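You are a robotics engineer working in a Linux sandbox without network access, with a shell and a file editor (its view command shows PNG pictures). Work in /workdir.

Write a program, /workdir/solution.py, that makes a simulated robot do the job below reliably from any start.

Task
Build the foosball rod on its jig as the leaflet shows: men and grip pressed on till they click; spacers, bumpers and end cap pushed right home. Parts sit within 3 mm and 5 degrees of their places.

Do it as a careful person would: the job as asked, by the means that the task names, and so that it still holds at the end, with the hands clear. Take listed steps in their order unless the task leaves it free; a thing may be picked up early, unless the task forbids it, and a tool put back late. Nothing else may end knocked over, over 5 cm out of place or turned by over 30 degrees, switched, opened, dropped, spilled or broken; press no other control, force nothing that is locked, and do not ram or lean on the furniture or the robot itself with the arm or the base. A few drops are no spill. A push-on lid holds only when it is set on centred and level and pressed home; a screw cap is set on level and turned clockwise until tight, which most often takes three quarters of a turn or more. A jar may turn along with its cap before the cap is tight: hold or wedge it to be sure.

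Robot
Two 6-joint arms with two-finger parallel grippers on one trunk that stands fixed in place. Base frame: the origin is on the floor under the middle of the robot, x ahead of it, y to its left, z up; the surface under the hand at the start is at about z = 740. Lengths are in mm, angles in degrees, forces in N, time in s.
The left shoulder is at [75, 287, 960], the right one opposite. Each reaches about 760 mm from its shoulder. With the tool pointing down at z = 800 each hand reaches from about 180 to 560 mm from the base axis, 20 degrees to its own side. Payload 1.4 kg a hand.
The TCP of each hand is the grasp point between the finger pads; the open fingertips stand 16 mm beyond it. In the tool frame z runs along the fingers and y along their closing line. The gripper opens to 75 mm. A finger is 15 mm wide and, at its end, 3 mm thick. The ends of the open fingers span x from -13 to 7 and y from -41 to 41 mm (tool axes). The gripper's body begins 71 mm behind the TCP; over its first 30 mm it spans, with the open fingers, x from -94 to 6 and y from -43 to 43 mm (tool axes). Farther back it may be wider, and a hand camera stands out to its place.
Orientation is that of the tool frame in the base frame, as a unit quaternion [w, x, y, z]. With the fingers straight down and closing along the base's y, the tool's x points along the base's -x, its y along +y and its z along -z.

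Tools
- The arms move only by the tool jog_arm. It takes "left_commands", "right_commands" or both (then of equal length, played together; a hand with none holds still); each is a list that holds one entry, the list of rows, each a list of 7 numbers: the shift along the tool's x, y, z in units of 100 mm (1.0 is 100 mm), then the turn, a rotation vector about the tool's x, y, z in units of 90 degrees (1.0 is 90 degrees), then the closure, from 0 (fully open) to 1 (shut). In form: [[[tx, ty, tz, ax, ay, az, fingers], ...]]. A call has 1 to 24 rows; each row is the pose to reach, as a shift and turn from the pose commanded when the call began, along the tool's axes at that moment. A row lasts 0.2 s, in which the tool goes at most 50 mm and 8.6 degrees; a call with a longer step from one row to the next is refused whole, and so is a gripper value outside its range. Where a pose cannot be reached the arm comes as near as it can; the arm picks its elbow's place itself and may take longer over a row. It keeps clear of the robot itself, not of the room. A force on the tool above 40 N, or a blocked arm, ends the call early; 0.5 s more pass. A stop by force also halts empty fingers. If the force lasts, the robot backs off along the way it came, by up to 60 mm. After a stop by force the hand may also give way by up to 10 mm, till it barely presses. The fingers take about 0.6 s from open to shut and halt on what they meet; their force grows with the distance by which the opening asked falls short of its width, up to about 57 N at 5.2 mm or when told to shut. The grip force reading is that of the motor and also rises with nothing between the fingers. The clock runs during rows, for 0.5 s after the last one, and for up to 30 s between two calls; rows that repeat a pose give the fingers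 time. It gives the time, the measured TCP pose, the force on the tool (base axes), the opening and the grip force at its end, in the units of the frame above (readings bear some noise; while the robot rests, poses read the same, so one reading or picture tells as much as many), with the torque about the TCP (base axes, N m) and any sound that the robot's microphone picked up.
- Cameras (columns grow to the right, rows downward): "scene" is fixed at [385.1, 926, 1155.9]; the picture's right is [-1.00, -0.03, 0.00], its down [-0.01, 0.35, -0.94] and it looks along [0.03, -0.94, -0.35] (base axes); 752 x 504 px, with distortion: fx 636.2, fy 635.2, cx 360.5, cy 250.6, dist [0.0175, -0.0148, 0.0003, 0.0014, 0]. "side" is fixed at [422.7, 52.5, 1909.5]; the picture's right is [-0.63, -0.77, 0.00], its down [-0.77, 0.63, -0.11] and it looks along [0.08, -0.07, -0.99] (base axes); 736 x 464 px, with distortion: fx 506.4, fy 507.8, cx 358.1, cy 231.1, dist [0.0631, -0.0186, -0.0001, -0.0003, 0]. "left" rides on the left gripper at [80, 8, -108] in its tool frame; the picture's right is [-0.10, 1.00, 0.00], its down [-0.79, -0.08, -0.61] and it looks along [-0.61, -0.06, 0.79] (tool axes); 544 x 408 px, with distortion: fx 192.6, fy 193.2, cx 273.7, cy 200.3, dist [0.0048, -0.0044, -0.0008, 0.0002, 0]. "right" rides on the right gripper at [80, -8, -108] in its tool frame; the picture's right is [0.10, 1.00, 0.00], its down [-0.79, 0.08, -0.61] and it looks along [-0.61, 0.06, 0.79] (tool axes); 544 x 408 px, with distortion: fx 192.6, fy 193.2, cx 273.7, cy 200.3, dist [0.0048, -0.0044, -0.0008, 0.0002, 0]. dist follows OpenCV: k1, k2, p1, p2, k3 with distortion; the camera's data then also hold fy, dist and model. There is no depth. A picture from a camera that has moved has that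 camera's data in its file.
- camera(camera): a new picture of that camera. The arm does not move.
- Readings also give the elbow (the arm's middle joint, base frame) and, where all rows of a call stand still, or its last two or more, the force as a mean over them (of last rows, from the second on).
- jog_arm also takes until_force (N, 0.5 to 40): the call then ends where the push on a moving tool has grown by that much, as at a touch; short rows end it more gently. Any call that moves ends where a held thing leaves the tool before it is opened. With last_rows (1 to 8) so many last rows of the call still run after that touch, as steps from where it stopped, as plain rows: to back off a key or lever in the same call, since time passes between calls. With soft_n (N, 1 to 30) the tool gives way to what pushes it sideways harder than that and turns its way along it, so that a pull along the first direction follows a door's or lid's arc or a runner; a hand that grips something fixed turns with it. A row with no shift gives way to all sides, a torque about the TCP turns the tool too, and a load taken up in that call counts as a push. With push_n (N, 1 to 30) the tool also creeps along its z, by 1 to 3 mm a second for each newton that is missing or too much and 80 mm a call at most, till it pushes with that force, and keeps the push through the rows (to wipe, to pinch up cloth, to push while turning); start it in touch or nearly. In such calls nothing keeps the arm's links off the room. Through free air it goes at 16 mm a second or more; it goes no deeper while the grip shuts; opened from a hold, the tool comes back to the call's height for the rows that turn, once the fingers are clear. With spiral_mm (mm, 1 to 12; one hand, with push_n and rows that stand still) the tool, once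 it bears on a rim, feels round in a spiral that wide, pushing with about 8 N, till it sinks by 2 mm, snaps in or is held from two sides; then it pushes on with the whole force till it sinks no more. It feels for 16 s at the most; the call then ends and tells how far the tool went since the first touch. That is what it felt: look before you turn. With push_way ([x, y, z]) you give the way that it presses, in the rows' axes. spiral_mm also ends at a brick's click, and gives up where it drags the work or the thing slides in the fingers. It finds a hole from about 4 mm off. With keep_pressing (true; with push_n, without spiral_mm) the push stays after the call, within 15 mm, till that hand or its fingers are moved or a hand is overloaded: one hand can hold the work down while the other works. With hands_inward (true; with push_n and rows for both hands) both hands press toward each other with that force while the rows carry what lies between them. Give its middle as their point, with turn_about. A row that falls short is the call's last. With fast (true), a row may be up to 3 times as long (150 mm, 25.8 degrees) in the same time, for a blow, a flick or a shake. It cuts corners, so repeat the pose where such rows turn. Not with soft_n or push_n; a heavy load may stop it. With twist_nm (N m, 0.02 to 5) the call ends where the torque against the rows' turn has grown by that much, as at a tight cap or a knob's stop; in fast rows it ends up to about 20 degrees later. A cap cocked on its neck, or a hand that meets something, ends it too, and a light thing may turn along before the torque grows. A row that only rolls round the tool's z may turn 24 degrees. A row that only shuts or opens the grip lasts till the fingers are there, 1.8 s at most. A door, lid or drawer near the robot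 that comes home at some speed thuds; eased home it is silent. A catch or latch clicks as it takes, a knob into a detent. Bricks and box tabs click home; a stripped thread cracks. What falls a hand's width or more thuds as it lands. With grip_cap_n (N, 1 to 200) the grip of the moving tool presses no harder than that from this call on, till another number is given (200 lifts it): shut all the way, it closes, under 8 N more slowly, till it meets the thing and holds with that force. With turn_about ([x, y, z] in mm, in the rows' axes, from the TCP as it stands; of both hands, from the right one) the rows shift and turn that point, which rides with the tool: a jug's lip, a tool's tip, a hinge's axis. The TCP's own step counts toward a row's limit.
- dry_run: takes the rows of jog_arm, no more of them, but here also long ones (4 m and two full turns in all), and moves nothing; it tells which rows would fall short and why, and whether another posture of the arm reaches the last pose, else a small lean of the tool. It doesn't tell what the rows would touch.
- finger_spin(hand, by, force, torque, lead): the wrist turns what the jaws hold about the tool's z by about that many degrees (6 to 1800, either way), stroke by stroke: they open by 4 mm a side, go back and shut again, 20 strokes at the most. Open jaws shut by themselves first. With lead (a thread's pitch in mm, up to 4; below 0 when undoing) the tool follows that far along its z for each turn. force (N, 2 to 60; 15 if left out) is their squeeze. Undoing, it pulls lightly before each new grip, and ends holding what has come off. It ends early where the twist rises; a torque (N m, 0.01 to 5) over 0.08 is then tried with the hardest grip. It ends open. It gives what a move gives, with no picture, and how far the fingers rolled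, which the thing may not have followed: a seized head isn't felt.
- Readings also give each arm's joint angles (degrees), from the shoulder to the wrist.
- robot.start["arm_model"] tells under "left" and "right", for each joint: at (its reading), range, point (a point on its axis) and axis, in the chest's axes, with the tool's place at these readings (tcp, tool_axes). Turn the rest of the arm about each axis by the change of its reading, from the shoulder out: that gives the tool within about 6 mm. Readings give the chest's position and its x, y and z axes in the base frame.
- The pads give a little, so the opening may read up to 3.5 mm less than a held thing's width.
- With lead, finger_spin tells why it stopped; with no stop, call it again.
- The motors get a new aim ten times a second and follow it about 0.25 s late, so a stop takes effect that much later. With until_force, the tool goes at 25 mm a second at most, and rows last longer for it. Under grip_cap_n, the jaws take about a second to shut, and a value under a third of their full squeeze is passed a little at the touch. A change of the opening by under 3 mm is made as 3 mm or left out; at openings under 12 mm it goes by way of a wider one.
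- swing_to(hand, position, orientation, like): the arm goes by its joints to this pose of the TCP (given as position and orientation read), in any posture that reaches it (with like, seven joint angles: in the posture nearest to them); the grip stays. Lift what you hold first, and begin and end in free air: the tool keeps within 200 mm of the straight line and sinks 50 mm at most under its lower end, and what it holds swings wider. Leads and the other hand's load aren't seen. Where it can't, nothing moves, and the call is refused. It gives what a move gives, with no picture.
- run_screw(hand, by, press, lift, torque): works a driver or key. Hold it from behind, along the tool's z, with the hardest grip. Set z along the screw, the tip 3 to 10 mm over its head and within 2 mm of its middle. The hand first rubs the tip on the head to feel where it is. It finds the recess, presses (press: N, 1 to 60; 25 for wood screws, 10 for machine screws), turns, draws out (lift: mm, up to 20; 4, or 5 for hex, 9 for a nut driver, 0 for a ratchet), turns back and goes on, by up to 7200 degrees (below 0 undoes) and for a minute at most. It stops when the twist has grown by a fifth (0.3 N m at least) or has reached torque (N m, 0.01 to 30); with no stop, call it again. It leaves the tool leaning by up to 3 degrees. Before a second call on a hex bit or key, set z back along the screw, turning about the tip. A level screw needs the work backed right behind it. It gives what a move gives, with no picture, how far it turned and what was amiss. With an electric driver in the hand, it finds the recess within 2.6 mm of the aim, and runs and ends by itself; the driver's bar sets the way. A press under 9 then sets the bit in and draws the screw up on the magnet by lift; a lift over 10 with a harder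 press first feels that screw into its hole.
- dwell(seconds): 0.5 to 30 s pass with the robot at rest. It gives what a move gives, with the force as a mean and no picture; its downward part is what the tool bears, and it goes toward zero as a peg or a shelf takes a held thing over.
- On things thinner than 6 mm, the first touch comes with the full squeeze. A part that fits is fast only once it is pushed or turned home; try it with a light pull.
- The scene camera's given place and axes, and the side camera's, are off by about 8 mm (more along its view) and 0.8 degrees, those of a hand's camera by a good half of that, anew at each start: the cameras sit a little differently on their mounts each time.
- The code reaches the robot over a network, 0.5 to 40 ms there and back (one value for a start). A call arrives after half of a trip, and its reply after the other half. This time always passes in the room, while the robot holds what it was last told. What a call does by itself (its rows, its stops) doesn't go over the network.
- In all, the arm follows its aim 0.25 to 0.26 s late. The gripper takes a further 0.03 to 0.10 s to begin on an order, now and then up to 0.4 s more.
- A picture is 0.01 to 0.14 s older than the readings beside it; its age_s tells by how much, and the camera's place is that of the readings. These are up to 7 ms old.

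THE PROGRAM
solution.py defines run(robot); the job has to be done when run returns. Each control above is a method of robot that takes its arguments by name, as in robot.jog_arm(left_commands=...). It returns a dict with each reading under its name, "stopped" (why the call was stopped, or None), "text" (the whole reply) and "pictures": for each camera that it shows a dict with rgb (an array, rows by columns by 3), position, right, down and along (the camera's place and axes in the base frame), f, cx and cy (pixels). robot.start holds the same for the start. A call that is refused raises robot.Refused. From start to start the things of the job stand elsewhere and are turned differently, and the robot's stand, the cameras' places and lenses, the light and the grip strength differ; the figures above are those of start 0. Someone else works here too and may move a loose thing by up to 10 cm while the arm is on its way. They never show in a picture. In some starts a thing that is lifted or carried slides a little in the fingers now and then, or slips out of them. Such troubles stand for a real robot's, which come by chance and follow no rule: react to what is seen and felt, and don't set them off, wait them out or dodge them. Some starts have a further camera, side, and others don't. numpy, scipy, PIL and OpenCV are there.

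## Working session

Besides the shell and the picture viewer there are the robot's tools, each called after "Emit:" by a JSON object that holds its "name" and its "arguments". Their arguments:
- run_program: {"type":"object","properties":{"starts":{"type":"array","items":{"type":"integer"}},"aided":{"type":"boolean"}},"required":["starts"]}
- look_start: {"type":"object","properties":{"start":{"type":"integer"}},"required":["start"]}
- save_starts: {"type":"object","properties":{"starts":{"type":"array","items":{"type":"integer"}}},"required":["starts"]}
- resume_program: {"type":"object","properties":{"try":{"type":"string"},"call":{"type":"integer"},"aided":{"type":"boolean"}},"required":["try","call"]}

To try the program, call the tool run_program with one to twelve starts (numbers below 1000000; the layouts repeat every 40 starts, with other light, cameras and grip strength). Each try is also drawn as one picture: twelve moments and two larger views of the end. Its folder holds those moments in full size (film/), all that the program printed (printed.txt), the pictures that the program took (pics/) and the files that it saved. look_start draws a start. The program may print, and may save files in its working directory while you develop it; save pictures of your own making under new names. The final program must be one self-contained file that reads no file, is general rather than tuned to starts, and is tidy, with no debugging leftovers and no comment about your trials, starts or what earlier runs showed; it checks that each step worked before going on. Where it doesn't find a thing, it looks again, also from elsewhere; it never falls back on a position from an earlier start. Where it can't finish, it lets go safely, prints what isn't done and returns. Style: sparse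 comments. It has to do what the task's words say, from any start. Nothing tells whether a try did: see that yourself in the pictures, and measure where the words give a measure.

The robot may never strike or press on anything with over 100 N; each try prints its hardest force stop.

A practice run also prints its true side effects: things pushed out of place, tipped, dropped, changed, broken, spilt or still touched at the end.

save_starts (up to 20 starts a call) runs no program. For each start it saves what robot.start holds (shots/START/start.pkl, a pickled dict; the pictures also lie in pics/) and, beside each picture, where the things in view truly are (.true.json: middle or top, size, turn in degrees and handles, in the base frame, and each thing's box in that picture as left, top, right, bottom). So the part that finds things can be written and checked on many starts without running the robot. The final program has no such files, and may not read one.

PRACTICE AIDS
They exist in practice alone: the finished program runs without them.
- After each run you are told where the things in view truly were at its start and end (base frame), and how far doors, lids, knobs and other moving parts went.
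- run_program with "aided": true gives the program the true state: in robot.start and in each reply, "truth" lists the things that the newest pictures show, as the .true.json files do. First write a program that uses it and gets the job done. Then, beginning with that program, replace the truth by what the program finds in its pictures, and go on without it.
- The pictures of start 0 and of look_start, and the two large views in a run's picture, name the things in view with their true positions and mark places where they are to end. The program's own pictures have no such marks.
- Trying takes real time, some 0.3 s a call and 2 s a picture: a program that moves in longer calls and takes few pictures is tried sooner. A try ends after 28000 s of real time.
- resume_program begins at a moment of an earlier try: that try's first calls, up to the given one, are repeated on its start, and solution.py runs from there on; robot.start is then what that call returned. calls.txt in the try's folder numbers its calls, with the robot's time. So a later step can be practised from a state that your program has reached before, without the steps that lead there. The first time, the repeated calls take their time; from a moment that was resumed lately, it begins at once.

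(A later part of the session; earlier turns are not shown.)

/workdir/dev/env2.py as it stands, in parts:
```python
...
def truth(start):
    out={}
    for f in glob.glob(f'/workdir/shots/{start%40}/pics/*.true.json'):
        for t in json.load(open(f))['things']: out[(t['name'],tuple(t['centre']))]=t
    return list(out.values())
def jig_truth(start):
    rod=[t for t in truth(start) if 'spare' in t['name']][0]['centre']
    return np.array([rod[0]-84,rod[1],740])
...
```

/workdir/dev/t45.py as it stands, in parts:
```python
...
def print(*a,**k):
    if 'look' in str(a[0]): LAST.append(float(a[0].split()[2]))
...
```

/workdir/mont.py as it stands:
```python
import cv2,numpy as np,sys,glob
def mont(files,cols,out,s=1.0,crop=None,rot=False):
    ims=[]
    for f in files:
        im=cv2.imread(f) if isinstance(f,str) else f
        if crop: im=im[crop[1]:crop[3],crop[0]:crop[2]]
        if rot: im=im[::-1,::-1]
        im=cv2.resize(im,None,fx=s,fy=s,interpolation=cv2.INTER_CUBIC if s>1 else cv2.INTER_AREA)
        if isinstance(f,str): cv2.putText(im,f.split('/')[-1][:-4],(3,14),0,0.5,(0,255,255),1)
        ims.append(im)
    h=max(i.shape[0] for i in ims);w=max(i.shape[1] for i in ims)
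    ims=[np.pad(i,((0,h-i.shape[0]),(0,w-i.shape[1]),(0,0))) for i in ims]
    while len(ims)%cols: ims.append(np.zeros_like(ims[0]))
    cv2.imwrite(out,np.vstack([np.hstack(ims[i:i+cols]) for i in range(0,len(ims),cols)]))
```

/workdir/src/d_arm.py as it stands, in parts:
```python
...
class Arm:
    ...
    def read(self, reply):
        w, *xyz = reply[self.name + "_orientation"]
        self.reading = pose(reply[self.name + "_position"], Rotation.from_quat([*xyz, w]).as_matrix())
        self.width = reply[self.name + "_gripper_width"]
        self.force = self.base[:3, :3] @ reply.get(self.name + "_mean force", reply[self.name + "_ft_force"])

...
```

```bash
cd /workdir; ls runs/036_start172; grep -n -v "^    travel\|^    settle\|look right\|look left\|   shell \[" runs/036_start172/log.txt | cut -c1-220 | grep -n -i -A25 -B6 "shove" | head -120
```

```text
calls.txt
cp1001.pkl
cp117.pkl
cp137.pkl
cp155.pkl
cp194.pkl
cp219.pkl
cp240.pkl
cp25.pkl
cp272.pkl
cp315.pkl
cp333.pkl
cp359.pkl
cp399.pkl
cp464.pkl
cp49.pkl
cp525.pkl
cp593.pkl
cp69.pkl
cp729.pkl
cp793.pkl
cp861.pkl
cp925.pkl
cp94.pkl
film
film.png
log.pkl
log.txt
pics
printed.txt
solution.py
255-524:    drive 0 5 1.0 [ 0.2 -1.1  0.7  0.1  0.2] [-1.19  0.85  0.64] 25.6 
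256-525:    drive 3 5 1.0 [-0.3 -1.3  0.5 -0.1  0.1] [0.35 4.31 1.27] 25.6 
257-526:    drive 6 5 1.0 [-0.4 -0.9  0.5  0.1 -0.2] [-0.6   7.1   0.74] 25.6 
258-528:    refind 0.71 39 [-0.5  1.4 -0.2  0.  -0.1  0.1]
259-529:    left at [ -0.5 261.8  47.2] True
260-530:== checkpoint 399 t=589.2 cpu=56
261:531:shove spacer at [-172. -380.   17.] [-160. -373.    0.] [-0.9 -0.5  0. ] 25 right [-28. -16.   0.   0.   0.   0.] 1.3
262-535:    HEARD 404 heard: thud, thud
263-552:   threaded spacer -1 252.0 -0.55 fit 0.08 -2.6
264-553:   tube [128. 120.  12.] spacer [121. 123.  19.] [0.65 0.   0.76] area 233 fit 0.44 129
265-558:   tube [128. 172.  12.] spacer [121. 165.  22.] [0.4  0.21 0.89] area 98 fit 0.15 202
266-559:   tube [-240. -576.   12.] spacer [-251. -576.   15.] [ 0.45  0.89 -0.07] area 2 fit 0.00 11
267-560:   tube [108. 184.  26.] spacer [124. 178.  20.] [-0.56  0.54 -0.63] area 30 fit 0.16 274
268-561:missing ['spacer']
269-578:   threaded spacer -1 252.0 -0.55 fit 0.11 -2.8
270-579:   tube [128. 172.  12.] spacer [131. 158.  16.] [ 0.51 -0.34  0.79] area 79 fit 0.20 279
271-580:   tube [132. 160.  12.] spacer [129. 157.  15.] [-0.4   0.07 -0.91] area 86 fit 0.14 302
272-581:   tube [108. 188.  26.] spacer [124. 185.  21.] [ 0.49 -0.56  0.67] area 32 fit 0.16 245
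273-582:missing ['spacer']
274-603:   threaded spacer -1 252.0 -0.55 fit 0.08 -2.1
275-604:   tube [128. 172.  12.] spacer [131. 158.  16.] [ 0.51 -0.34  0.79] area 79 fit 0.20 279
276-605:   tube [108. 188.  26.] spacer [124. 185.  21.] [ 0.49 -0.56  0.67] area 32 fit 0.16 245
277-606:   tube [128. 156.  12.] spacer [125. 153.  16.] [-0.49 -0.01 -0.87] area 87 fit 0.31 289
278-611:   tube [128. 172.  12.] spacer [121. 172.  24.] [-0.35 -0.28 -0.89] area 118 fit 0.11 261
279-612:   tube [108. 188.  26.] spacer [121. 181.  20.] [-0.7  -0.06 -0.71] area 46 fit 0.35 361
280-613:   tube [132. 160.  12.] spacer [128. 166.  17.] [-0.43 -0.36 -0.83] area 118 fit 0.16 305
281-614:missing []
282-615:== checkpoint 464 t=691.3 cpu=68
283:616:shove spacer at [128. 166.  17.] [135. 178.   0.] [-0.5 -0.9  0. ] 25 left [-20. -35.   0.   0.   0.   0.] 2.6
284-636:   threaded spacer -1 252.0 -0.55 fit 0.10 0.7
285-637:   tube [108. 124.  26.] spacer [120. 120.  19.] [0.62 0.   0.78] area 199 fit 0.43 132
286-642:   tube [108. 184.  26.] spacer [123. 176.  19.] [ 0.64 -0.28  0.72] area 32 fit 0.19 273
287-643:   tube [128. 172.  12.] spacer [122. 166.  19.] [-0.43 -0.08 -0.9 ] area 95 fit 0.17 220
288-644:   tube [ 32. 192.  26.] spacer [ 29. 201.  16.] [-0.74  0.53 -0.42] area 0 fit 0.00 0
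289-645:missing ['spacer']
290-662:   threaded spacer -1 252.0 -0.54 fit 0.09 -3.9
291-663:   tube [128. 172.  12.] spacer [133. 159.  16.] [ 0.49 -0.39  0.78] area 69 fit 0.21 278
292-664:   tube [-116. -420.   44.] spacer [-115. -418.   28.] [-0.82 -0.33 -0.47] area -2 fit 0.00 0
293-665:   tube [132. 160.  12.] spacer [129. 155.  14.] [-0.48 -0.01 -0.87] area 86 fit 0.29 285
294-666:missing ['spacer']
295-687:   threaded spacer -1 252.0 -0.55 fit 0.08 -2.5
296-688:   tube [128. 172.  12.] spacer [133. 159.  16.] [ 0.49 -0.39  0.78] area 69 fit 0.21 278
297-689:   tube [108. 184.  26.] spacer [123. 179.  22.] [ 0.77 -0.16  0.62] area 49 fit 0.19 302
298-690:   tube [128. 156.  12.] spacer [128. 155.  16.] [ 0.41 -0.15  0.9 ] area 85 fit 0.12 233
299-691:missing ['spacer']
300-692:== checkpoint 525 t=787.1 cpu=80
301-693:Trouble with the right spacer: a spacer wasn't found.
302-694:== checkpoint 525 t=787.1 cpu=80
303-699:    rod 0.46 1479 [-0.6 -0.2 -0.4  0.   0.4  0.2] pins 13.0 -36.0 0.29 at [-0.6 -0.2  0.1  0.   0.4  0.2]
304-716:   threaded spacer -1 252.0 -0.55 fit 0.08 -2.8
305-717:   tube [128. 116.  12.] spacer [122. 118.  19.] [-0.61 -0.03 -0.79] area 222 fit 0.47 152
306-722:   tube [108. 184.  26.] spacer [129. 173.  20.] [-0.11  0.82 -0.57] area 17 fit 0.16 280
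307-723:   tube [128. 172.  12.] spacer [124. 164.  16.] [-0.5  -0.01 -0.87] area 84 fit 0.33 285
308-724:   tube [132. 160.  12.] spacer [125. 164.  18.] [0.4  0.1  0.91] area 91 fit 0.16 267
--
334-846:   threaded spacer -1 252.0 -0.54 fit 0.09 -2.9
335-847:   tube [128. 168.  12.] spacer [133. 160.  11.] [ 0.49 -0.01  0.87] area 77 fit 0.29 211
336-848:   tube [132. 156.  12.] spacer [124. 151.  18.] [ 0.57 -0.11  0.81] area 94 fit 0.23 284
337-849:   tube [108. 188.  26.] spacer [123. 170.  20.] [ 0.61 -0.06  0.79] area 59 fit 0.34 299
338-854:   tube [128. 168.  12.] spacer [127. 167.  16.] [-0.59  0.08 -0.8 ] area 199 fit 0.24 180
339-855:missing []
340:856:shove spacer at [127. 167.  12.] [139. 174.   0.] [-0.9 -0.5  0. ] 25 left [-26. -14.   0.  -0.  -0. -15.] 3.5
341-876:   threaded spacer -1 252.0 -0.55 fit 0.10 -2.6
342-877:   tube [-108. -400.   26.] spacer [-112. -396.   19.] [-0.82  0.39 -0.42] area 0 fit 0.00 0
343-878:   tube [-104. -412.   12.] spacer [-112. -410.   10.] [ 0.2  -0.33  0.92] area 0 fit 0.00 0
344-879:   tube [-100. -424.   12.] spacer [-108. -418.   17.] [-0.93 -0.11 -0.34] area 0 fit 0.00 0
345-880:missing ['spacer']
346-897:   threaded spacer -1 252.0 -0.54 fit 0.11 0.4
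347-898:   tube [-104. -424.   12.] spacer [-114. -424.   21.] [ 0.97 -0.22 -0.09] area 0 fit 0.00 0
348-899:   tube [-116. -428.   44.] spacer [-117. -423.   29.] [-0.85 -0.21 -0.49] area -0 fit 0.00 0
349-900:   tube [132. 104.  12.] spacer [136. 113.  11.] [-0.64 -0.01 -0.77] area 106 fit 0.34 109
350-901:missing ['spacer']
351-922:   threaded spacer -1 252.0 -0.54 fit 0.09 -2.7
352-923:   tube [132. 104.  12.] spacer [135. 107.  11.] [-0.52 -0.1  -0.85] area 91 fit 0.42 138
353-924:   tube [132.  72.  12.] spacer [132.  65.  14.] [-0.6  -0.01 -0.8 ] area 88 fit 0.31 171
354-925:   tube [132. -76.  12.] spacer [128. -69.  20.] [-0.63 -0.   -0.78] area 108 fit 0.34 133
355-930:   tube [108.  16.  26.] spacer [129.  13.  21.] [0.53 0.68 0.5 ] area 42 fit 0.12 242
356-931:   tube [108.  72.  26.] spacer [126.  71.  21.] [-0.49  0.76 -0.44] area 35 fit 0.11 227
357-932:   tube [132.  68.  12.] spacer [134.  68.  13.] [-0.58 -0.01 -0.81] area 95 fit 0.42 192
358-933:missing []
359-934:== checkpoint 729 t=1101.2 cpu=116
360:935:shove spacer at [134.  68.  12.] [134.  54.   0.] [0. 1. 0.] 25 right [ 0. 40.  0.  0.  0.  0.] 2.6
361-955:   threaded spacer -1 252.0 -0.55 fit 0.09 -2.9
362-956:   tube [-108. -408.   26.] spacer [-112. -404.   19.] [-0.82  0.39 -0.42] area 0 fit 0.00 0
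363-957:   tube [-100. -420.   12.] spacer [-108. -414.   17.] [-0.93 -0.11 -0.34] area 0 fit 0.00 0
364-958:   tube [-108. -392.   26.] spacer [-112. -388.   19.] [-0.82  0.39 -0.42] area 0 fit 0.00 0
365-959:missing ['spacer']
366-976:   threaded spacer -1 252.0 -0.55 fit 0.10 0.4
367-977:   tube [-116. -420.   44.] spacer [-116. -416.   28.] [-0.85 -0.22 -0.49] area 2 fit 0.00 0
368-978:   tube [132. 104.  12.] spacer [134. 106.  12.] [-0.58 -0.06 -0.81] area 103 fit 0.42 121
369-979:   tube [-108. -432.   26.] spacer [-112. -428.   19.] [-0.82  0.39 -0.42] area 0 fit 0.00 0
370-980:missing ['spacer']
371-1001:   threaded spacer -1 252.0 -0.55 fit 0.09 -2.8
372-1002:   tube [132. 104.  12.] spacer [133. 103.  12.] [-0.52 -0.1  -0.85] area 91 fit 0.40 132
373-1003:   tube [132.  84.  12.] spacer [130.  74.  15.] [ 0.51 -0.03  0.86] area 86 fit 0.36 152
374-1004:   tube [132.  68.  12.] spacer [134.  64.  12.] [ 0.57 -0.    0.82] area 88 fit 0.34 166
375-1009:   tube [ 24. 208.  44.] spacer [ 21. 217.  32.] [-0.6   0.22 -0.77] area 0 fit 0.00 0
376-1010:   tube [-108. -444.   26.] spacer [-115. -439.   23.] [ 0.03 -0.99 -0.16] area 0 fit 0.00 0
377-1011:   tube [ 32. 192.  26.] spacer [ 27. 207.  23.] [ 0.65 -0.37  0.67] area -26 fit 0.07 48
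378-1012:missing ['spacer']
379-1013:== checkpoint 793 t=1206.9 cpu=128
380-1014:Trouble with the right spacer: a spacer wasn't found.
381-1015:== checkpoint 793 t=1206.9 cpu=128
382-1020:    rod 0.47 1475 [-0.6 -0.2 -0.4  0.   0.5  0.2] pins 13.0 -36.0 0.30 at [-0.6 -0.2  0.1  0.   0.5  0.2]
383-1037:   threaded spacer -1 252.0 -0.55 fit 0.08 -2.7
384-1038:   tube [-108. -404.   26.] spacer [-112. -400.   19.] [-0.82  0.39 -0.42] area 0 fit 0.00 0
385-1039:   tube [-100. -416.   12.] spacer [-107. -415.   15.] [-0.99  0.05 -0.15] area 0 fit 0.00 0
```

```bash
cd /workdir; cat src/e_plan.py; cat src/c_shapes.py
```

```text
# ---------------------------------------------------------------- room for the hand

PIVOT = np.array([0, 0, 9.0])  # where the pads bear on a held thing


def skin(corners, step):
    """Points on the faces of an axis-parallel box."""
    low, high = corners.min(0), corners.max(0)
    points = grid(*(np.linspace(a, b, int((b - a) / step) + 2) for a, b in zip(low, high)))
    return points[((points == low) | (points == high)).any(1)]


def finger_points(width):
    z, share, s, outer = grid((16, 13, 9, 4, -2, -9, -17, -27, -37, -47, -58), np.linspace(0, 1, 7), (-1, 1), (0, 1)).T
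    back, thick = -6.2 - 1.19 * (16 - z), 1.7 + 0.275 * (16 - z)
    return np.c_[7 + share * (back - 7), s * (width / 2 + outer * thick), z]


def body_points(width):
    wide = max(43, width / 2 + 27)
    return np.r_[skin(box(-94, 7, -wide, wide, -101, -62), 22), skin(box(68, 94, -20, 20, -122, -95), 14),
                 skin(box(-80, -8, -35, 35, -200, -120), 45)]


class Relief:
    """The heights of the table and what stands on it, on a millimetre grid, with the leaflet as a slope behind the jig."""

    CORNER = np.array([-400, -760])

    def __init__(self, bodies):
        self.top, self.maps = np.zeros((1520, 760), np.float32), {}
        self.top[:, :TABLE_EDGE - 3 - self.CORNER[0]] = -200
        for p in sorted((carry(M, p) for shape, M in bodies for p in shape.parts), key=lambda p: p[:, 2].max()):
            outline = cv2.convexHull(np.round((p[:, :2] - self.CORNER) * 8).astype(np.int32))
            cv2.fillConvexPoly(self.top, outline, float(p[:, 2].max()), shift=3)
        behind = self.top[360:-360, 145 - self.CORNER[0]:]
        behind[:] = np.maximum(behind, np.minimum(np.arange(behind.shape[1]) * 2.2, 330))

    def clearance(self, points, margin):
        """How far the lowest of the points is over whatever lies within margin mm of it."""
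        if margin not in self.maps:
            form = cv2.MORPH_ELLIPSE if margin < 5 else cv2.MORPH_RECT
            self.maps[margin] = cv2.dilate(self.top, cv2.getStructuringElement(form, (2 * margin + 1,) * 2))
        x, y = (np.clip(points[..., k] - self.CORNER[k] + 0.5, 0, self.top.shape[1 - k] - 1).astype(np.int32) for k in (0, 1))
        return (points[..., 2] - self.maps[margin][y, x]).min(-1)

    def crowding(self, tools, width):
        """A cost that grows as the hand at each pose nears other things and is infinite where it would hit them."""
        fingers, body = carry(tools, finger_points(width)), carry(tools, body_points(width))
        return (np.where((self.clearance(fingers, 0) < -0.5) | (self.clearance(body, 8) < 4), np.inf, 0)
                + 0.8 * (self.clearance(fingers, 2) < -0.5) + 0.2 * (self.clearance(fingers, 4) < -0.5))


def tool_at(tip, lean, yaw=0, tilt=0):
    """Tool poses with the middle of the fingertips at tip, leaning away from the camera, tilted sideways and turned."""
    return pose(tip, rz(yaw) @ rx(tilt) @ ry(-np.asarray(lean, float)) @ DOWN) @ pose([-0.4, 0, -16])


def upward(tool):
    """The steepest way that keeps the jaws on either side of what is between them."""
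    return unit(EZ - tool[:3, 1] * tool[2, 1])


def access(arm, tools, relief, openings):
    """The cost of bringing the open hand down to each pose."""
    cost = np.where(place(tools @ arm.mount)[..., 2] > 0, arm.strain(tools), np.inf)
    good = np.isfinite(cost)
    if good.any():
        cost[good] += arm.strain(shifted(tools[good], EZ * 40))
    openings = np.broadcast_to(openings, cost.shape)
    for opening in np.unique(openings):
        good = np.isfinite(cost) & (openings == opening)
        if good.any():
            cost[good] += relief.crowding(tools[good], opening)
    return cost


def bycatch(tools, openings, thing):
    """A cost that grows with how far the jaws, as they shut at each pose, would overlap that other thing."""
    x, y, z = np.moveaxis(carry(inv(tools) @ thing.pose, thing.shape.points[::9]), -1, 0)
    overlap = np.min([x - np.interp(-z, -SECTIONS[:, 0], SECTIONS[:, 1]), 7 - x, 16 - z], 0)
    swept = np.abs(np.abs(y) + 4 - openings[:, None] / 2) < 4
    return np.clip((overlap + 1) * swept, 0, 6).max(1)


class Grasps:
    """Ways to take a thing: tool poses in its frame, costs, openings, and which of them suit its fitting."""

    def __init__(self, *families):
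        columns = zip(*([tools, *np.broadcast_arrays(*rest, tools[:, 0, 0])[:3]] for tools, *rest in families))
        self.tools, self.costs, self.openings, self.final = map(np.concatenate, columns)


def shell_grasps(kind):
    """Best across the torso with the camera over the foot, clear of walls and rod; else askew, by legs or foot, or from another side."""
    floor = MIDDLES[kind][2] - 7
    lean = np.array([0, 6, 12, 20, 28, 35, 41, 46, 50, 54, 58])
    x = -1 + 0 * lean if kind == "plain" else np.interp(lean, (0, 35, 50), (-18, -11.5, -10.5))
    tips = np.c_[x, 0 * x, floor + (1.5 if kind == "plain" else 2.5) + 6.6 * sin(lean)]
    families = [(tool_at(tips, lean), np.abs(lean - 20) / 100 + extra, opening, True) for opening, extra in ((44, 0), (37, 0.5))]
    for roll, x, width, extra in ((0, -4, 30, 0.1), (0, -36, 20, 0.8), (0, -66, 22, 1.6), (180, -4, 30, 0.6), (180, 8, 30, 0.6),
                                  (180, -66, 22, 1), (90, -4, 14, 0.6), (-90, -4, 14, 0.6)):
        for skew in (0, 20, 35, 50):
            lean, yaw, way = grid((-35, -20, -10, 0, 12, 25, 36, 45, 50), (0, 180), {-skew, skew}).T
            tips = np.c_[x + 0 * lean, 0 * lean, floor + 1.5 + 6.6 * np.abs(sin(lean))]
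            opening = min(75, round((width + 16 * sin(skew)) / cos(skew) + 11))
            tools = twist(np.r_[ORIGIN, roll * EX], MIDDLES[kind]) @ tool_at(tips, lean, yaw + way)
            families.append((tools, np.abs(lean - 10) / 100 + extra + skew / 15, opening, False))
    return Grasps(*families)


def tube_grasps(kind):
    """Across the sides, at a slant to the axis that is small for fitting; else, for a ring, by its faces."""
    shape, ways = SHAPES[kind], []
    for slant, lead, cost in ((10, 0.4, 0), (0, 0.4, 0.1), (20, 0.4, 0.1), (-15, 0.4, 1), (30, 0.4, 1), (40, 0.2, 1.2), (50, 0.2, 1.5),
                              (40, 0.7, 1.6), (50, 0.7, 1.9), (70, 0.2, 3), (90, 0.2, 3), (70, 0.9, 3.3), (90, 0.9, 3.3)):
        tip = pose([-7 * cos(slant), 0, shape.half * (1 - lead) - 6.6 * cos(slant)], ry(slant - 90))
        ways.append((tip, cost, 2 * shape.radius, slant <= 50))
        ways.append((rx(180) @ tip, cost + 0.5 * (not shape.bore), 2 * shape.radius, slant <= (50 if shape.bore else 10)))
    if shape.bore:
        ways += [(rx(flip) @ pose([-2, 0, 0], ry(-90) @ rz(90)), 3, 2 * shape.half, False) for flip in (0, 180)]
    return Grasps(*((rz(np.arange(0, 360, 15)) @ tip @ pose([-0.4, 0, -16]), cost + tight, round(width + room), suits)
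                    for tip, cost, width, suits in ways for room, tight in ((14, 0), (7, 0.5))))


def pushed(M, middle, point, way, length):
    """The poses, 5 mm apart, of a thing on the table that is pushed at a point and turns on its friction."""
    poses = []
    for k in range(length // 5):
        lever = np.cross(EZ, point + 5 * k * way - middle)
        spin = 5 * lever @ way / (30 ** 2 + lever @ lever)
        shift = 5 * way - spin * lever
        M, middle = twist(np.r_[shift, np.degrees(spin) * EZ], middle) @ M, middle + shift
        poses.append(M)
    return np.array(poses)


def as_gripped(kind, M):
    """How a thing at M in the tool's frame lies once the jaws have squared it; a tube's mouth leads and its x points to the hand."""
    if kind in MIDDLES:
        across = M[:3, 1 + np.abs(M[1, 1:3]).argmax()]
        axis = np.cross(across, EY * np.sign(across[1]))
        M = twist(np.r_[ORIGIN, unit(axis) * np.degrees(np.arcsin(norm(axis)))], PIVOT) @ M
        return shifted(M, -EY * carry(M, MIDDLES[kind])[1])
    axis = M[:3, 2]
    if abs(axis[1]) > 0.7:
        return pose(place(M) * [1, 0, 1], np.c_[-EZ, -EX, EY])
    axis = unit(axis * [1, 0, 1])
    if SHAPES[kind].bore and axis[0] + 0.3 * axis[2] < 0:
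        axis = -axis
    y = EY if axis[0] + 0.3 * axis[2] > 0 else -EY
    return pose(place(M) * [1, 0, 1], np.c_[np.cross(y, axis), y, axis])


def on_rod(s, y, roll):
    """Poses of a tube on that side of the rod, its z inward and its x leaning from upright toward the robot."""
    return pose(np.multiply.outer(y, s * EY) + AXIS * EZ, ry(-np.asarray(roll, float)) @ pose(R=np.c_[EZ, -s * EX, -s * EY]))


GRASPS = {kind: tube_grasps(kind) if kind in TUBES else shell_grasps(kind) for kind in SHAPES if kind != "rod"}
BARE = Relief([])


def hand_points(arm):
    """Points on the hand and what it holds, in the tool's frame."""
    points = [finger_points(max(arm.width, arm.opening))[::3], body_points(75)]
    return np.vstack(points + ([carry(arm.in_hand, arm.held.shape.hull)] if arm.held else []))


def route(arm, M, relief):
    """Poses that lead up, across and down to M, high enough to pass over everything."""
    here, points = arm.goal, hand_points(arm)
    # Round things bounce and roll away if they fall, so they are carried low and slowly.
    pace, room = (22, 13) if arm.held and arm.held.kind in TUBES else (40, 22)
    qa, qb = arm.solve(here)[0], arm.solve(M)[0]
    count = int(max(norm(place(M) - place(here)), np.abs(qb - qa).max() * 5.7) / pace) + 2
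    share = (0.5 - 0.5 * cos(np.arange(count + 1) * 180 / count)) * 0.4 + np.linspace(0, 0.6, count + 1)
    path = pose(place(here) + np.outer(share, place(M) - place(here)), arm.model(qa + np.outer(share, qb - qa), arm.errors))
    lack = room - relief.clearance(carry(path, points), 16)
    if lack.max() > 0:
        path[:, 2, 3] = np.maximum(path[:, 2, 3], (path[:, 2, 3] + lack)[lack > 0].max())
    up, down = (int(d / 22 + 0.8) for d in (path[0, 2, 3] - here[2, 3], path[-1, 2, 3] - M[2, 3]))
    return [*(between(here, path[0], up) if up else []), *path, *([path[-1], *between(path[-1], M, down)] if down else []), M, M]


def viewpoint(arm, point, distance, relief, yaws=(0, -30, 30)):
    """A tool pose whose camera sees the point from as steeply above as the arm allows."""
    lean, yaw, far = grid(np.arange(-15, 46, 7.5), yaws, (1, 1.2)).T
    R = rz(yaw) @ ry(-lean) @ DOWN
    sight = R[:, :3, :3] @ arm.mount[:3, :3] @ unit(np.array([0, -0.33, 1]))
    tools = pose(point - sight * (distance * far)[:, None] - R[:, :3, :3] @ place(arm.mount), R)
    cost = arm.strain(tools) + np.abs(lean) / 40 + np.abs(yaw - yaws[0]) / 150 + (far - 1) * 3
    cost[relief.clearance(carry(tools, hand_points(arm)), 16) < 15] = np.inf
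    return tools[cost.argmin()] if np.isfinite(cost.min()) else None


# ---------------------------------------------------------------- the things, in the jig's frame
# Its origin is on the table under the middle nest; x points to the men's heads and y along the rod.

TABLE_EDGE = -246
NESTS = np.arange(-240.0, 241, 120)
AXIS = 47.4
ROD_END = 465.0
ROD_REST = pose([84, 0, 30])
ENDS = {"left": "cap", "right": "grip"}
HOMES = {"spacer": 260, "bumper": 275, "cap": 456, "grip": 441.5}
CRADLES = {"spacer": (-185, 365, 28.6), "bumper": (-185, 420, 29), "cap": (-121, 395, 28.2), "grip": (-121, 395, 30.6)}


def jig_shape():
    parts = [box(-85.1, 49.1, -279.8, 279.8, 0, 11.1), box(74.3, 93.7, -288, 288, 0, 4)]
    screws = [(x, y, 11.4) for x in (-70.4, 34.4) for y in (-180, 180)]
    for y in NESTS:
        nest = [box(-21.2, 19.1, -14.9, 14.9, 11, 33.4), box(-72, -60.3, -10.9, 10.9, 11, 40.2),
                box(-24.1, -21.2, -19, 19, 11, 36.5), box(19.1, 21.9, -19, 19, 11, 36.5)]
        nest += [box(*x, s * 16.2, s * 19, 11, 36.5) for x in ((-21.2, -12.7), (12.1, 19.1)) for s in (-1, 1)]
        parts += [p + [0, y, 0] for p in nest]
    for s in (-1, 1):
        parts.append(box(-197.3, -110.6, s * 350.3, s * 439.8, 0, 3.3))
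        screws += [(-155.4, s * y, 3.6) for y in (365, 425)]
        for t in (-1, 1):
            parts += [box(84 + t * 7.7, 84 + t * 19.4, s * 288, s * 312, 0, 30.4),
                      box(-185 + t * 8, -185 + t * 10.5, s * 356.5, s * 373.5, 3.3, 17.6),
                      box(-185 + t * 8, -185 + t * 10.5, s * 406.3, s * 433.7, 3.3, 17.6),
                      box(-121 + t * 7, -121 + t * 9.5, 379, 411, 3.3, 17.6) if s > 0 else
                      box(-121 + t * 7.5, -121 + t * 10, -438.5, -351, 3.3, 16.3)]
    return Shape([(p, WOOD) for p in parts], [(circle(3.3, 0, 12) + at, EZ, STEEL) for at in screws])


def rod_shape():
    parts = [(carry(rx(-90), cylinder(7.95, y, y + 155)), STEEL) for y in np.arange(-ROD_END, ROD_END, 155)]
    pin = np.r_[cylinder(2, -10.5, 10.5, 12), cylinder(0.8, -12.5, 12.5, 12)]
    return Shape(parts + [(pin + [0, y, 0], BLACK) for y in NESTS])


def shell_shape(striped):
    """Half a man, lying as it is fitted, with its origin where the rod's axis will pass."""
    arc = [(8.27 * cos(a), -8.27 * sin(a)) for a in (0, 30, 60, 90)]
    sections = []
    for s, end in ((-1, -20.05), (1, 18.2)):
        sections.append([(end, 0), (s * 8.27, 0), (s * 8.27, -14), (end, -14)])
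        sections += [[(s * x0, z0), (s * x1, z1), (s * x1, -14), (s * x0, -14)] for (x0, z0), (x1, z1) in zip(arc, arc[1:])]
    parts = [np.array([(x, y, z) for x, z in section for y in (-15.07, 15.07)]) for section in sections]
    head = np.vstack([circle(cos(e), -sin(e), 20) for e in (0, 22, 45, 67)] + [-EZ])
    parts += [np.r_[grid([-20.05], (-11.8, 11.8), (-8.8, 0)), grid([-55.6], (-7.4, 7.4), (-5.5, 0))],
              box(-75.8, -55.6, -10.8, 10.8, -6.3, 0), box(18.2, 24, -5.1, 5.1, -4.6, 0), head * [10.7, 10.7, 8.5] + [29.9, 0, 0]]
    marks = [(circle(2.5, -8, 12), EZ, BLACK), (circle(2.5, -14, 12)[::-1], -EZ, BLACK)]
    if striped:
        marks += [(grid(x, (-13.9, 13.9), [-14])[[0, 1, 3, 2]], -EZ, WHITE) for x in ((-15.2, -7.6), (6.75, 14.4))]
    M = rx(180 * striped)
    return Shape([(carry(M, p), RED) for p in parts], [(carry(M, p), carry(M, n), m) for p, n, m in marks])


def tube_shape(radius, half, material, bore=0, back=0.0, front=0.0, squash=1.0):
    """A ring or sleeve with its mouth toward z, chamfered at the back and the front and squashed along its y."""
    profile = (radius - back, -half), (radius, back - half), (radius, half - front), (radius - front, half)
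    outer = np.array([circle(r, z) for r, z in profile])
    inner = cylinder(bore, -half, half).reshape(2, 24, 3)
    parts = [np.r_[outer[:, np.arange(k, k + 3) % 24].reshape(-1, 3), inner[:, [k, (k + 2) % 24]].reshape(-1, 3)]
             for k in range(0, 24, 2)] if bore else [outer.reshape(-1, 3)]
    shape = Shape([(p * [1, squash, 1], material) for p in parts])
    shape.radius, shape.half, shape.bore = radius, half, bore
    return shape


JIG, ROD = jig_shape(), rod_shape()
TUBES = {"spacer": (13.5, 5, WHITE, 8.5), "bumper": (13.6, 10, BLACK, 8.3, 1.2, 1.2),
         "cap": (12.4, 13, BLACK, 0, 2.2), "grip": (16.1, 57, BLACK, 0, 3.5)}
SHAPES = {"rod": ROD, "plain": shell_shape(False), "striped": shell_shape(True), **{k: tube_shape(*v) for k, v in TUBES.items()}}
FOOT, HEAD = -75.8, 40.6
MIDDLES = {"plain": np.array([-17.6, 0, -7]), "striped": np.array([-17.6, 0, 7])}

# Sections of a finger in the tool's frame: z, x of its back edge, thickness.
SECTIONS = np.array([[16, -6.2, 1.7], [-13, -27.2, 7], [-48, -48, 21.6]])


def finger_shape(s):
    cuts = [np.array([(7, 0.2, z), (x, 0.2, z), (7, t, z), (x, t if z > 0 else t / 2, z)]) * [1, s, 1] for z, x, t in SECTIONS]
    return Shape([(np.r_[a, b], FINGER) for a, b in zip(cuts, cuts[1:])])


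FINGERS = {s: finger_shape(s) for s in (-1, 1)}
SLIDER = Shape([(box(-70, 7, -14, 14, -75, -48), FINGER)])
PALM = Shape([(box(-94, 7, -43, 43, -101, -65), FINGER)])


def hand_bodies(M, width):
    """The two fingers, then the rest of the gripper."""
    return ([(FINGERS[s], M @ pose([0, s * width / 2, 0])) for s in (-1, 1)]
            + [(SLIDER, M @ pose([0, s * (width / 2 + 13.5), 0])) for s in (-1, 1)] + [(PALM, M)])
```

```bash
cd /workdir; cat dev/c1.py; cat dev/pic.py; sed -n 1,60p runs/036_start172/log.txt | cut -c1-200; sed -n 395,410p runs/036_start172/calls.txt | cut -c1-200; ls runs/036_start172/pics | sed -n 150,200p
```

```text
# offline planner test with true poses
exec(open('/workdir/dev/env2.py').read())
V='-v' in sys.argv; _p=print
def print(*a,**k):
    if V: _p(*a,**k)
class R0:
    class Refused(Exception): pass
    def __init__(s,n): s.start=shot(n)
class Sim(Job):
    log=None
    def pick(self,arm,thing,grasp,opening):
        self.log.append(f"{thing.kind[:2]}{arm.name[0]}"); arm.held=thing; arm.in_hand=arm.taken=as_gripped(thing.kind,inv(grasp)); arm.goal=arm.source=thing.pose@grasp
        self.worst=min(self.worst,arm.solve(arm.goal)[1])
    def take(self,arm,thing,grasp,opening): self.pick(arm,thing,grasp,opening)
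    def put_down(self,arm,spot):
        t=arm.held; t.pose=spot if t.kind in TUBES else laid_flat(t.kind,spot); arm.held=None; self.log[-1]+='~' if t.kind in TUBES or spot[2,2]>0.99 else '^'
    def seat_shell(self,arm,seat):
        self.worst=min(self.worst,arm.solve(seat@inv(arm.in_hand))[1])
        arm.held.pose,arm.held.fitted,arm.held=seat,True,None
    def fit_rod(self):
        try: Job.fit_rod(self)
        except StopIteration: self.rod.fitted,self.rod.pose=True,ROD_SEAT
    def travel(self,arm,*a):
        if not self.rod.fitted: raise StopIteration
    def plan(self,thing,d): thing.pose=d; self.log.append('SHOVE')
    def thread(self,arm):
        roll,cost=self.threading(arm,arm.held.kind,arm.in_hand,ROD_END+arm.held.shape.half+25); self.log[-1]+=f'{cost:.0f}'; return roll
    def drive(self,arm,end,firmly):
        t=arm.held; t.pose=on_rod(arm.s,end,0); t.fitted=firmly; arm.held=None; raise StopIteration
Arm.view=lambda s:None
Arm.locate=lambda s,*a:None
def sim(n,seed=0):
    job=Sim(R0(n)); J=jig_truth(n); job.log=[]; job.worst=999; rng=np.random.default_rng(seed*100+n)
    for a in job.arms:
        a.base=inv(pose(J)); 
        if seed: a.errors[6:18]=rng.standard_normal(12)*ARM_ERRORS[6:18]*0.8
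        a.stay()
    for u in truth(n):
        c=np.array(u['centre'])-J; w=u['name']
        if 'shell' in w:
            k=w.split()[0]; job.things.append(Thing(k,pose(c,rz(u['yaw']+90))@pose(-MIDDLES[k])))
        for k in ('spacer','bumper','cap'):
            if k in w:
                s=np.sign(c[1]); inc=norm(c-np.array(CRADLES[k])*[1,s,1])<4
                a=-s*EY if inc else np.array([0,sin(u['tilt']),cos(u['tilt'])]) if 0<u['tilt']%180<60 else np.array([-sin(u['tilt'])*sin(u['yaw']),sin(u['tilt'])*cos(u['yaw']),cos(u['tilt'])]) if u['tilt'] in (90,180,0) else np.array([0,1.,0])
                job.things.append(Thing(k,along(c,a)))
    job.things.append(Thing('grip',along(np.array(CRADLES['grip'])*[1,-1,1],EY)))
    return job
def play_out(job,until=None):
    for _ in range(45):
        if not job.undone() or job.undone()[0][0]==until: return 'ok'
        try: job.undone()[0][1]()
        except StopIteration: pass
        except Trouble as t: return f'FAIL {job.undone()[0][0]}: {t}'
    return 'LOOP '+job.undone()[0][0]
if sys.argv[0].endswith('c1.py'):
    args=[a for a in sys.argv[1:] if a[0]!='-']
    for n in map(int,args[1:]):
        t0=time.time(); job=sim(n,int(args[0])); r=play_out(job)
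        _p(n,int(jig_truth(n)[0]),r,f'{time.time()-t0:.0f}s spare {job.worst:.0f} n={len(job.log)} stage={sum("~" in l for l in job.log)}+{sum("^" in l for l in job.log)}',' '.join(l for l in job.log if V or l[:2] not in ('pl','st')),flush=True)
# usage: pic.py scale x0,y0,x1,y1 run:pic[,pic..] ...
exec(open('/workdir/dev/env2.py').read())
s=float(sys.argv[1]); x0,y0,x1,y1=map(int,sys.argv[2].split(',')); ims=[]
for a in sys.argv[3:]:
    name,ks=a.split(':'); log=load_run(name)
    first=open(f'/workdir/runs/{name}/log.txt').readline()
    off=int(first.split()[2]) if first.startswith('== checkpoint') else 0
    for k in map(int,ks.split(',')):
        while log[k-off][0]!='camera': k+=1
        _,kw,r=log[k-off]; im=r['pictures'][kw['camera']]['rgb'][y0:y1,x0:x1,::-1].astype(float)
        im=cv2.resize((255*(im/255)**0.7).astype(np.uint8),None,fx=s,fy=s,interpolation=cv2.INTER_CUBIC)
        cv2.putText(im,f'{name[9:]}:{k}',(3,14),0,0.5,(0,255,255),1); ims.append(im)
mont(ims,max(1,min(len(ims),int(1620//ims[0].shape[1]))),'/workdir/v/a.png')
jig [541. -78. 747.]
    travel [-2.2  0.4 -1.4 -0.   0.1  0.1]
    [pic 3]    travel [-0.   1.1 -0.7  0.1 -0.2 -0.1]
    [pic 5]    travel [-1.5  0.5  0.3 -0.   0.2  0.2]
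    [pic 7]mount [-0.  -1.   1.5 -0.1  0.2 -0.2]
    look left 0.55 900 [ 6.7  0.6 -5.6 -0.8  0.7  1.3] sd [0.53 0.59 0.44]
    look left 0.57 900 [ 0.9 -1.4 -1.3  0.2  0.1 -0.1] sd [0.64 0.45 0.66]
    look left 0.59 900 [ 0.2  0.1 -0.3  0.1 -0.  -0. ] sd [0.66 0.47 0.87]
    look left 0.55 900 [ 0.   0.3  0.1 -0.   0.   0. ] sd [0.46 0.54 0.4 ]
    look left 0.55 900 [  7.  -19.3  -5.3  -0.8   0.7   1.3] sd [0.53 0.59 0.44]
    look left 0.57 900 [-3.5 -1.3 -1.7 -0.   0.2 -0.1] sd [0.64 0.45 0.68]
    look left 0.59 900 [-0.6  0.1 -0.3  0.1 -0.  -0. ] sd [0.65 0.47 0.87]
    look left 0.55 900 [ 0.3  0.1  0.1 -0.   0.   0. ] sd [0.46 0.54 0.4 ]
    look left 0.55 900 [ 6.4 20.6 -5.9 -0.8  0.7  1.3] sd [0.52 0.59 0.43]
    look left 0.57 900 [ 5.3 -1.7 -1.   0.4  0.1 -0.1] sd [0.64 0.45 0.66]
    look left 0.59 900 [ 0.9  0.2 -0.3  0.1 -0.   0. ] sd [0.66 0.47 0.87]
    look left 0.55 900 [-0.   0.3  0.1 -0.   0.   0. ] sd [0.46 0.54 0.4 ]
    look left 0.55 900 [  7.3 -39.3  -5.   -0.8   0.7   1.3] sd [0.54 0.59 0.44]
    look left 0.57 900 [-7.9 -1.2 -2.2 -0.2  0.2 -0.1] sd [0.64 0.46 0.69]
    look left 0.59 900 [-1.5  0.2 -0.3  0.1 -0.  -0. ] sd [0.65 0.46 0.87]
    look left 0.55 900 [ 0.8 -0.   0.1 -0.  -0.   0. ] sd [0.46 0.54 0.4 ]
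    look left 0.55 900 [ 6.1 40.5 -6.2 -0.7  0.7  1.3] sd [0.52 0.59 0.44]
    look left 0.57 900 [ 9.7 -2.  -0.6  0.5 -0.  -0.1] sd [0.64 0.45 0.65]
    look left 0.58 900 [ 1.5  0.2 -0.4  0.1  0.   0. ] sd [0.66 0.47 0.87]
    look left 0.55 900 [ 0.1  0.3  0.1 -0.   0.   0. ] sd [0.46 0.55 0.4 ]
    look left 0.32 900 [ 4.9 34.3  3.2 -1.1  2.   0.9] sd [0.73 1.37 0.61]
    look left 0.32 900 [ 9.5  0.6 -1.6  1.1  0.3  0.1] sd [0.77 0.91 0.87]
    look left 0.34 900 [ 1.6 -3.2 -0.   0.2  0.2  0.1] sd [0.91 0.76 1.28]
    look left 0.32 900 [ 0.1 -0.5 -0.2 -0.   0.  -0.1] sd [0.61 0.96 0.54]
    look left 0.34 900 [  7.4 -21.7 -10.3  -1.1  -0.1   1.1] sd [0.7  0.95 0.77]
    look left 0.36 900 [-2.  -6.7 -2.8 -0.5  0.5 -0.2] sd [0.9  0.76 1.18]
    look left 0.37 900 [-2.1 -2.6  1.6  0.4  0.2 -0. ] sd [0.97 0.74 1.5 ]
    look left 0.34 900 [ 0.1  0.9 -0.2 -0.  -0.   0.1] sd [0.61 0.79 0.65]
    look left 0.55 900 [ 0.  0. -0. -0.  0. -0.] sd [0.38 0.44 0.34]
    look left 0.57 900 [-0.1 -0.4 -0.1 -0.  -0.  -0. ] sd [0.52 0.42 0.59]
    look left 0.58 900 [ 0.1  0.1 -0.1  0.  -0.   0. ] sd [0.58 0.44 0.78]
    travel [-0.1  0.6 -1.8 -0.1  0.2 -0. ]
    [pic 9]    travel [-1.8  0.2 -1.7 -0.1  0.2  0.1]
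    [pic 11]    travel [ 0.9 -0.  -0.8  0.1 -0.   0.1]
    [pic 13]mount [ 9.4 -2.  -5.7  0.   0.1 -0.2]
    look right 0.50 900 [ 3.1  1.2 -7.1 -1.4 -2.8  5.2] sd [0.59 0.63 0.47]
    look right 0.47 900 [-2.5 -2.2 -0.5 -0.1 -0.  -0.2] sd [0.64 0.5  0.69]
    look right 0.48 900 [ 0.8  0.9  1.4 -0.3 -0.2 -0.1] sd [0.57 0.48 0.92]
    look right 0.51 900 [ 0.1  0.2  0.1 -0.1 -0.   0.1] sd [0.53 0.57 0.42]
    look right 0.51 900 [  4.7 -18.6  -6.5  -1.4  -2.8   5.2] sd [0.59 0.63 0.46]
    look right 0.48 900 [ 2.1 -2.4 -0.4 -0.1 -0.1 -0.2] sd [0.64 0.5  0.68]
    look right 0.48 900 [ 1.6  0.6  1.3 -0.3 -0.2 -0.1] sd [0.57 0.48 0.92]
    look right 0.51 900 [-0.   0.4  0.2 -0.  -0.   0.1] sd [0.53 0.57 0.42]
    look right 0.51 900 [ 1.4 21.1 -7.6 -1.4 -2.8  5.2] sd [0.59 0.63 0.47]
    look right 0.48 900 [-7.2 -2.  -0.9 -0.   0.1 -0.2] sd [0.65 0.5  0.7 ]
    look right 0.48 900 [ 0.1  1.2  1.5 -0.4 -0.2 -0.1] sd [0.57 0.49 0.91]
    look right 0.51 900 [ 0.4  0.2  0.1 -0.1 -0.   0.1] sd [0.53 0.57 0.42]
    look right 0.51 900 [  6.4 -38.5  -5.8  -1.4  -2.8   5.2] sd [0.59 0.63 0.47]
    look right 0.47 900 [ 6.9 -2.5 -0.1 -0.1 -0.2 -0.2] sd [0.64 0.49 0.67]
    look right 0.48 900 [ 2.   0.2  1.  -0.3 -0.1 -0.1] sd [0.57 0.48 0.92]
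    look right 0.51 900 [ 0.1  0.5  0.2  0.  -0.1  0.1] sd [0.53 0.57 0.41]
    look right 0.37 900 [ 4.  32.7 23.  -0.   2.6  7.1] sd [0.62 0.78 0.57]
    look right 0.34 900 [-6.7  3.  -7.3 -0.9  1.4  0.1] sd [0.53 0.68 0.77]
    look right 0.32 900 [-7.6 -3.   2.8 -2.2 -0.2  0.3] sd [0.58 0.64 1.11]
    look right 0.37 900 [ 0.3 -1.2  1.3  0.  -0.1 -0.2] sd [0.47 0.65 0.52]
395 585.6 s jog_arm
396 586.5 s jog_arm
397 587.5 s jog_arm
398 589.2 s jog_arm
399 589.2 s camera
400 594.0 s jog_arm
401 594.0 s camera
402 596.2 s jog_arm
403 598.7 s jog_arm
404 600.5 s jog_arm
405 604.9 s jog_arm
406 604.9 s camera
407 607.5 s jog_arm
408 607.5 s camera
409 609.9 s jog_arm
410 610.0 s camera
151_left.png
153_left.json
153_left.png
155_left.json
155_left.png
160_left.json
160_left.png
162_right.json
162_right.png
164_right.json
164_right.png
170_right.json
170_right.png
174_right.json
174_right.png
179_right.json
179_right.png
183_left.json
183_left.png
184_right.json
184_right.png
186_left.json
186_left.png
187_right.json
187_right.png
196_left.json
196_left.png
197_right.json
197_right.png
202_left.json
202_left.png
203_right.json
203_right.png
206_left.json
206_left.png
207_right.json
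207_right.png
219_left.json
219_left.png
222_right.json
222_right.png
225_right.json
225_right.png
227_right.json
227_right.png
233_right.json
233_right.png
235_right.json
235_right.png
241_right.json
241_right.png
```

```bash
cd /workdir; python3 dev/pic.py 1.45 0,0,544,408 036_start172:13,401,406,408; grep -n "tube \[" runs/036_start172/log.txt | head -20 | cut -c1-200; python3 - <<'E'
exec(open('/workdir/dev/env2.py').read())
for n in (12,33):
    J=jig_truth(n); print(n,J)
    for u in truth(n):
        if 'shell' not in u['name']: print('  ',u['name'],np.round(np.array(u['centre'])-J),u.get('yaw'),u.get('tilt'))
E
```

```text
86:   tube [-120. -368.   26.] grip [-121. -395.   32.] [-0.    1.   -0.01] area 2493 fit 0.57 263
87:   tube [-176. -380.   26.] spacer [-172. -381.   18.] [-0.22  0.97 -0.05] area 305 fit 0.57 240
89:   tube [-184.  364.   26.] spacer [-185.  365.   30.] [ 0.   -1.    0.01] area 250 fit 0.61 288
90:   tube [-188. -420.   26.] bumper [-185. -420.   30.] [0.01 1.   0.02] area 525 fit 0.62 264
93:   tube [-188. -420.   26.] cap [-185. -418.   30.] [ 0.1   0.01 -0.99] area 481 fit 0.50 121
94:   tube [-184.  420.   26.] bumper [-185.  420.   29.] [ 0.01  1.   -0.02] area 493 fit 0.68 222
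97:   tube [-184.  420.   26.] cap [-185.  421.   31.] [ 0.2   0.09 -0.98] area 416 fit 0.42 99
98:   tube [-120.  396.   26.] bumper [-121.  395.   29.] [-0.89  0.01 -0.46] area 572 fit 0.57 223
104:   tube [-120.  396.   26.] cap [-121.  395.   27.] [-0.   -1.   -0.03] area 549 fit 0.71 100
121:   tube [-120. -364.   26.] grip [-121. -395.   31.] [ 0.01  1.   -0.02] area 3059 fit 0.53 322
122:   tube [-172. -380.   26.] spacer [-172. -380.   18.] [-0.22  0.98  0.01] area 341 fit 0.63 293
123:   tube [-184.  364.   26.] spacer [-185.  365.   29.] [ 0.01  1.   -0.  ] area 338 fit 0.63 306
125:   tube [-184.  420.   26.] bumper [-185.  420.   29.] [ 0.01  1.   -0.01] area 579 fit 0.67 276
128:   tube [-184.  420.   26.] cap [-185.  422.   25.] [ 0.08  0.08 -0.99] area 499 fit 0.39 126
129:   tube [-188. -420.   26.] bumper [-185. -420.   30.] [-0.01  1.   -0.01] area 484 fit 0.58 308
132:   tube [-188. -420.   26.] cap [-185. -421.   25.] [ 0.03 -0.02 -1.  ] area 418 fit 0.38 127
133:   tube [-120.  396.   26.] bumper [-120.  394.   28.] [-0.94 -0.02 -0.35] area 598 fit 0.59 306
139:   tube [-120.  396.   26.] cap [-121.  395.   28.] [-0.01 -1.    0.  ] area 566 fit 0.75 124
553:   tube [128. 120.  12.] spacer [121. 123.  19.] [0.65 0.   0.76] area 233 fit 0.44 129
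558:   tube [128. 172.  12.] spacer [121. 165.  22.] [0.4  0.21 0.89] area 98 fit 0.15 202
12 [545. -80. 740.]
   spare foosball rod [84.  0. 30.] 0.0 90
   spacer ring [-185.  365.   29.] 180.0 90
   rod bumper [-185.  420.   29.] -28.0 90
   rod end cap [-121.  395.   28.] 90.0 90
   spacer ring [-172. -380.   18.] 13.0 90
   rod bumper [-185. -420.   29.] 24.0 90
33 [695. -80. 740.]
   spare foosball rod [84.  0. 30.] 0.0 90
   spacer ring [-185.  365.   29.] 180.0 90
   rod bumper [-154.  402.   18.] -3.0 90
   rod end cap [-121.  395.   28.] 90.0 90
   spacer ring [-185. -370.   29.] 7.0 90
   rod bumper [-185. -420.   29.] 24.0 90
```

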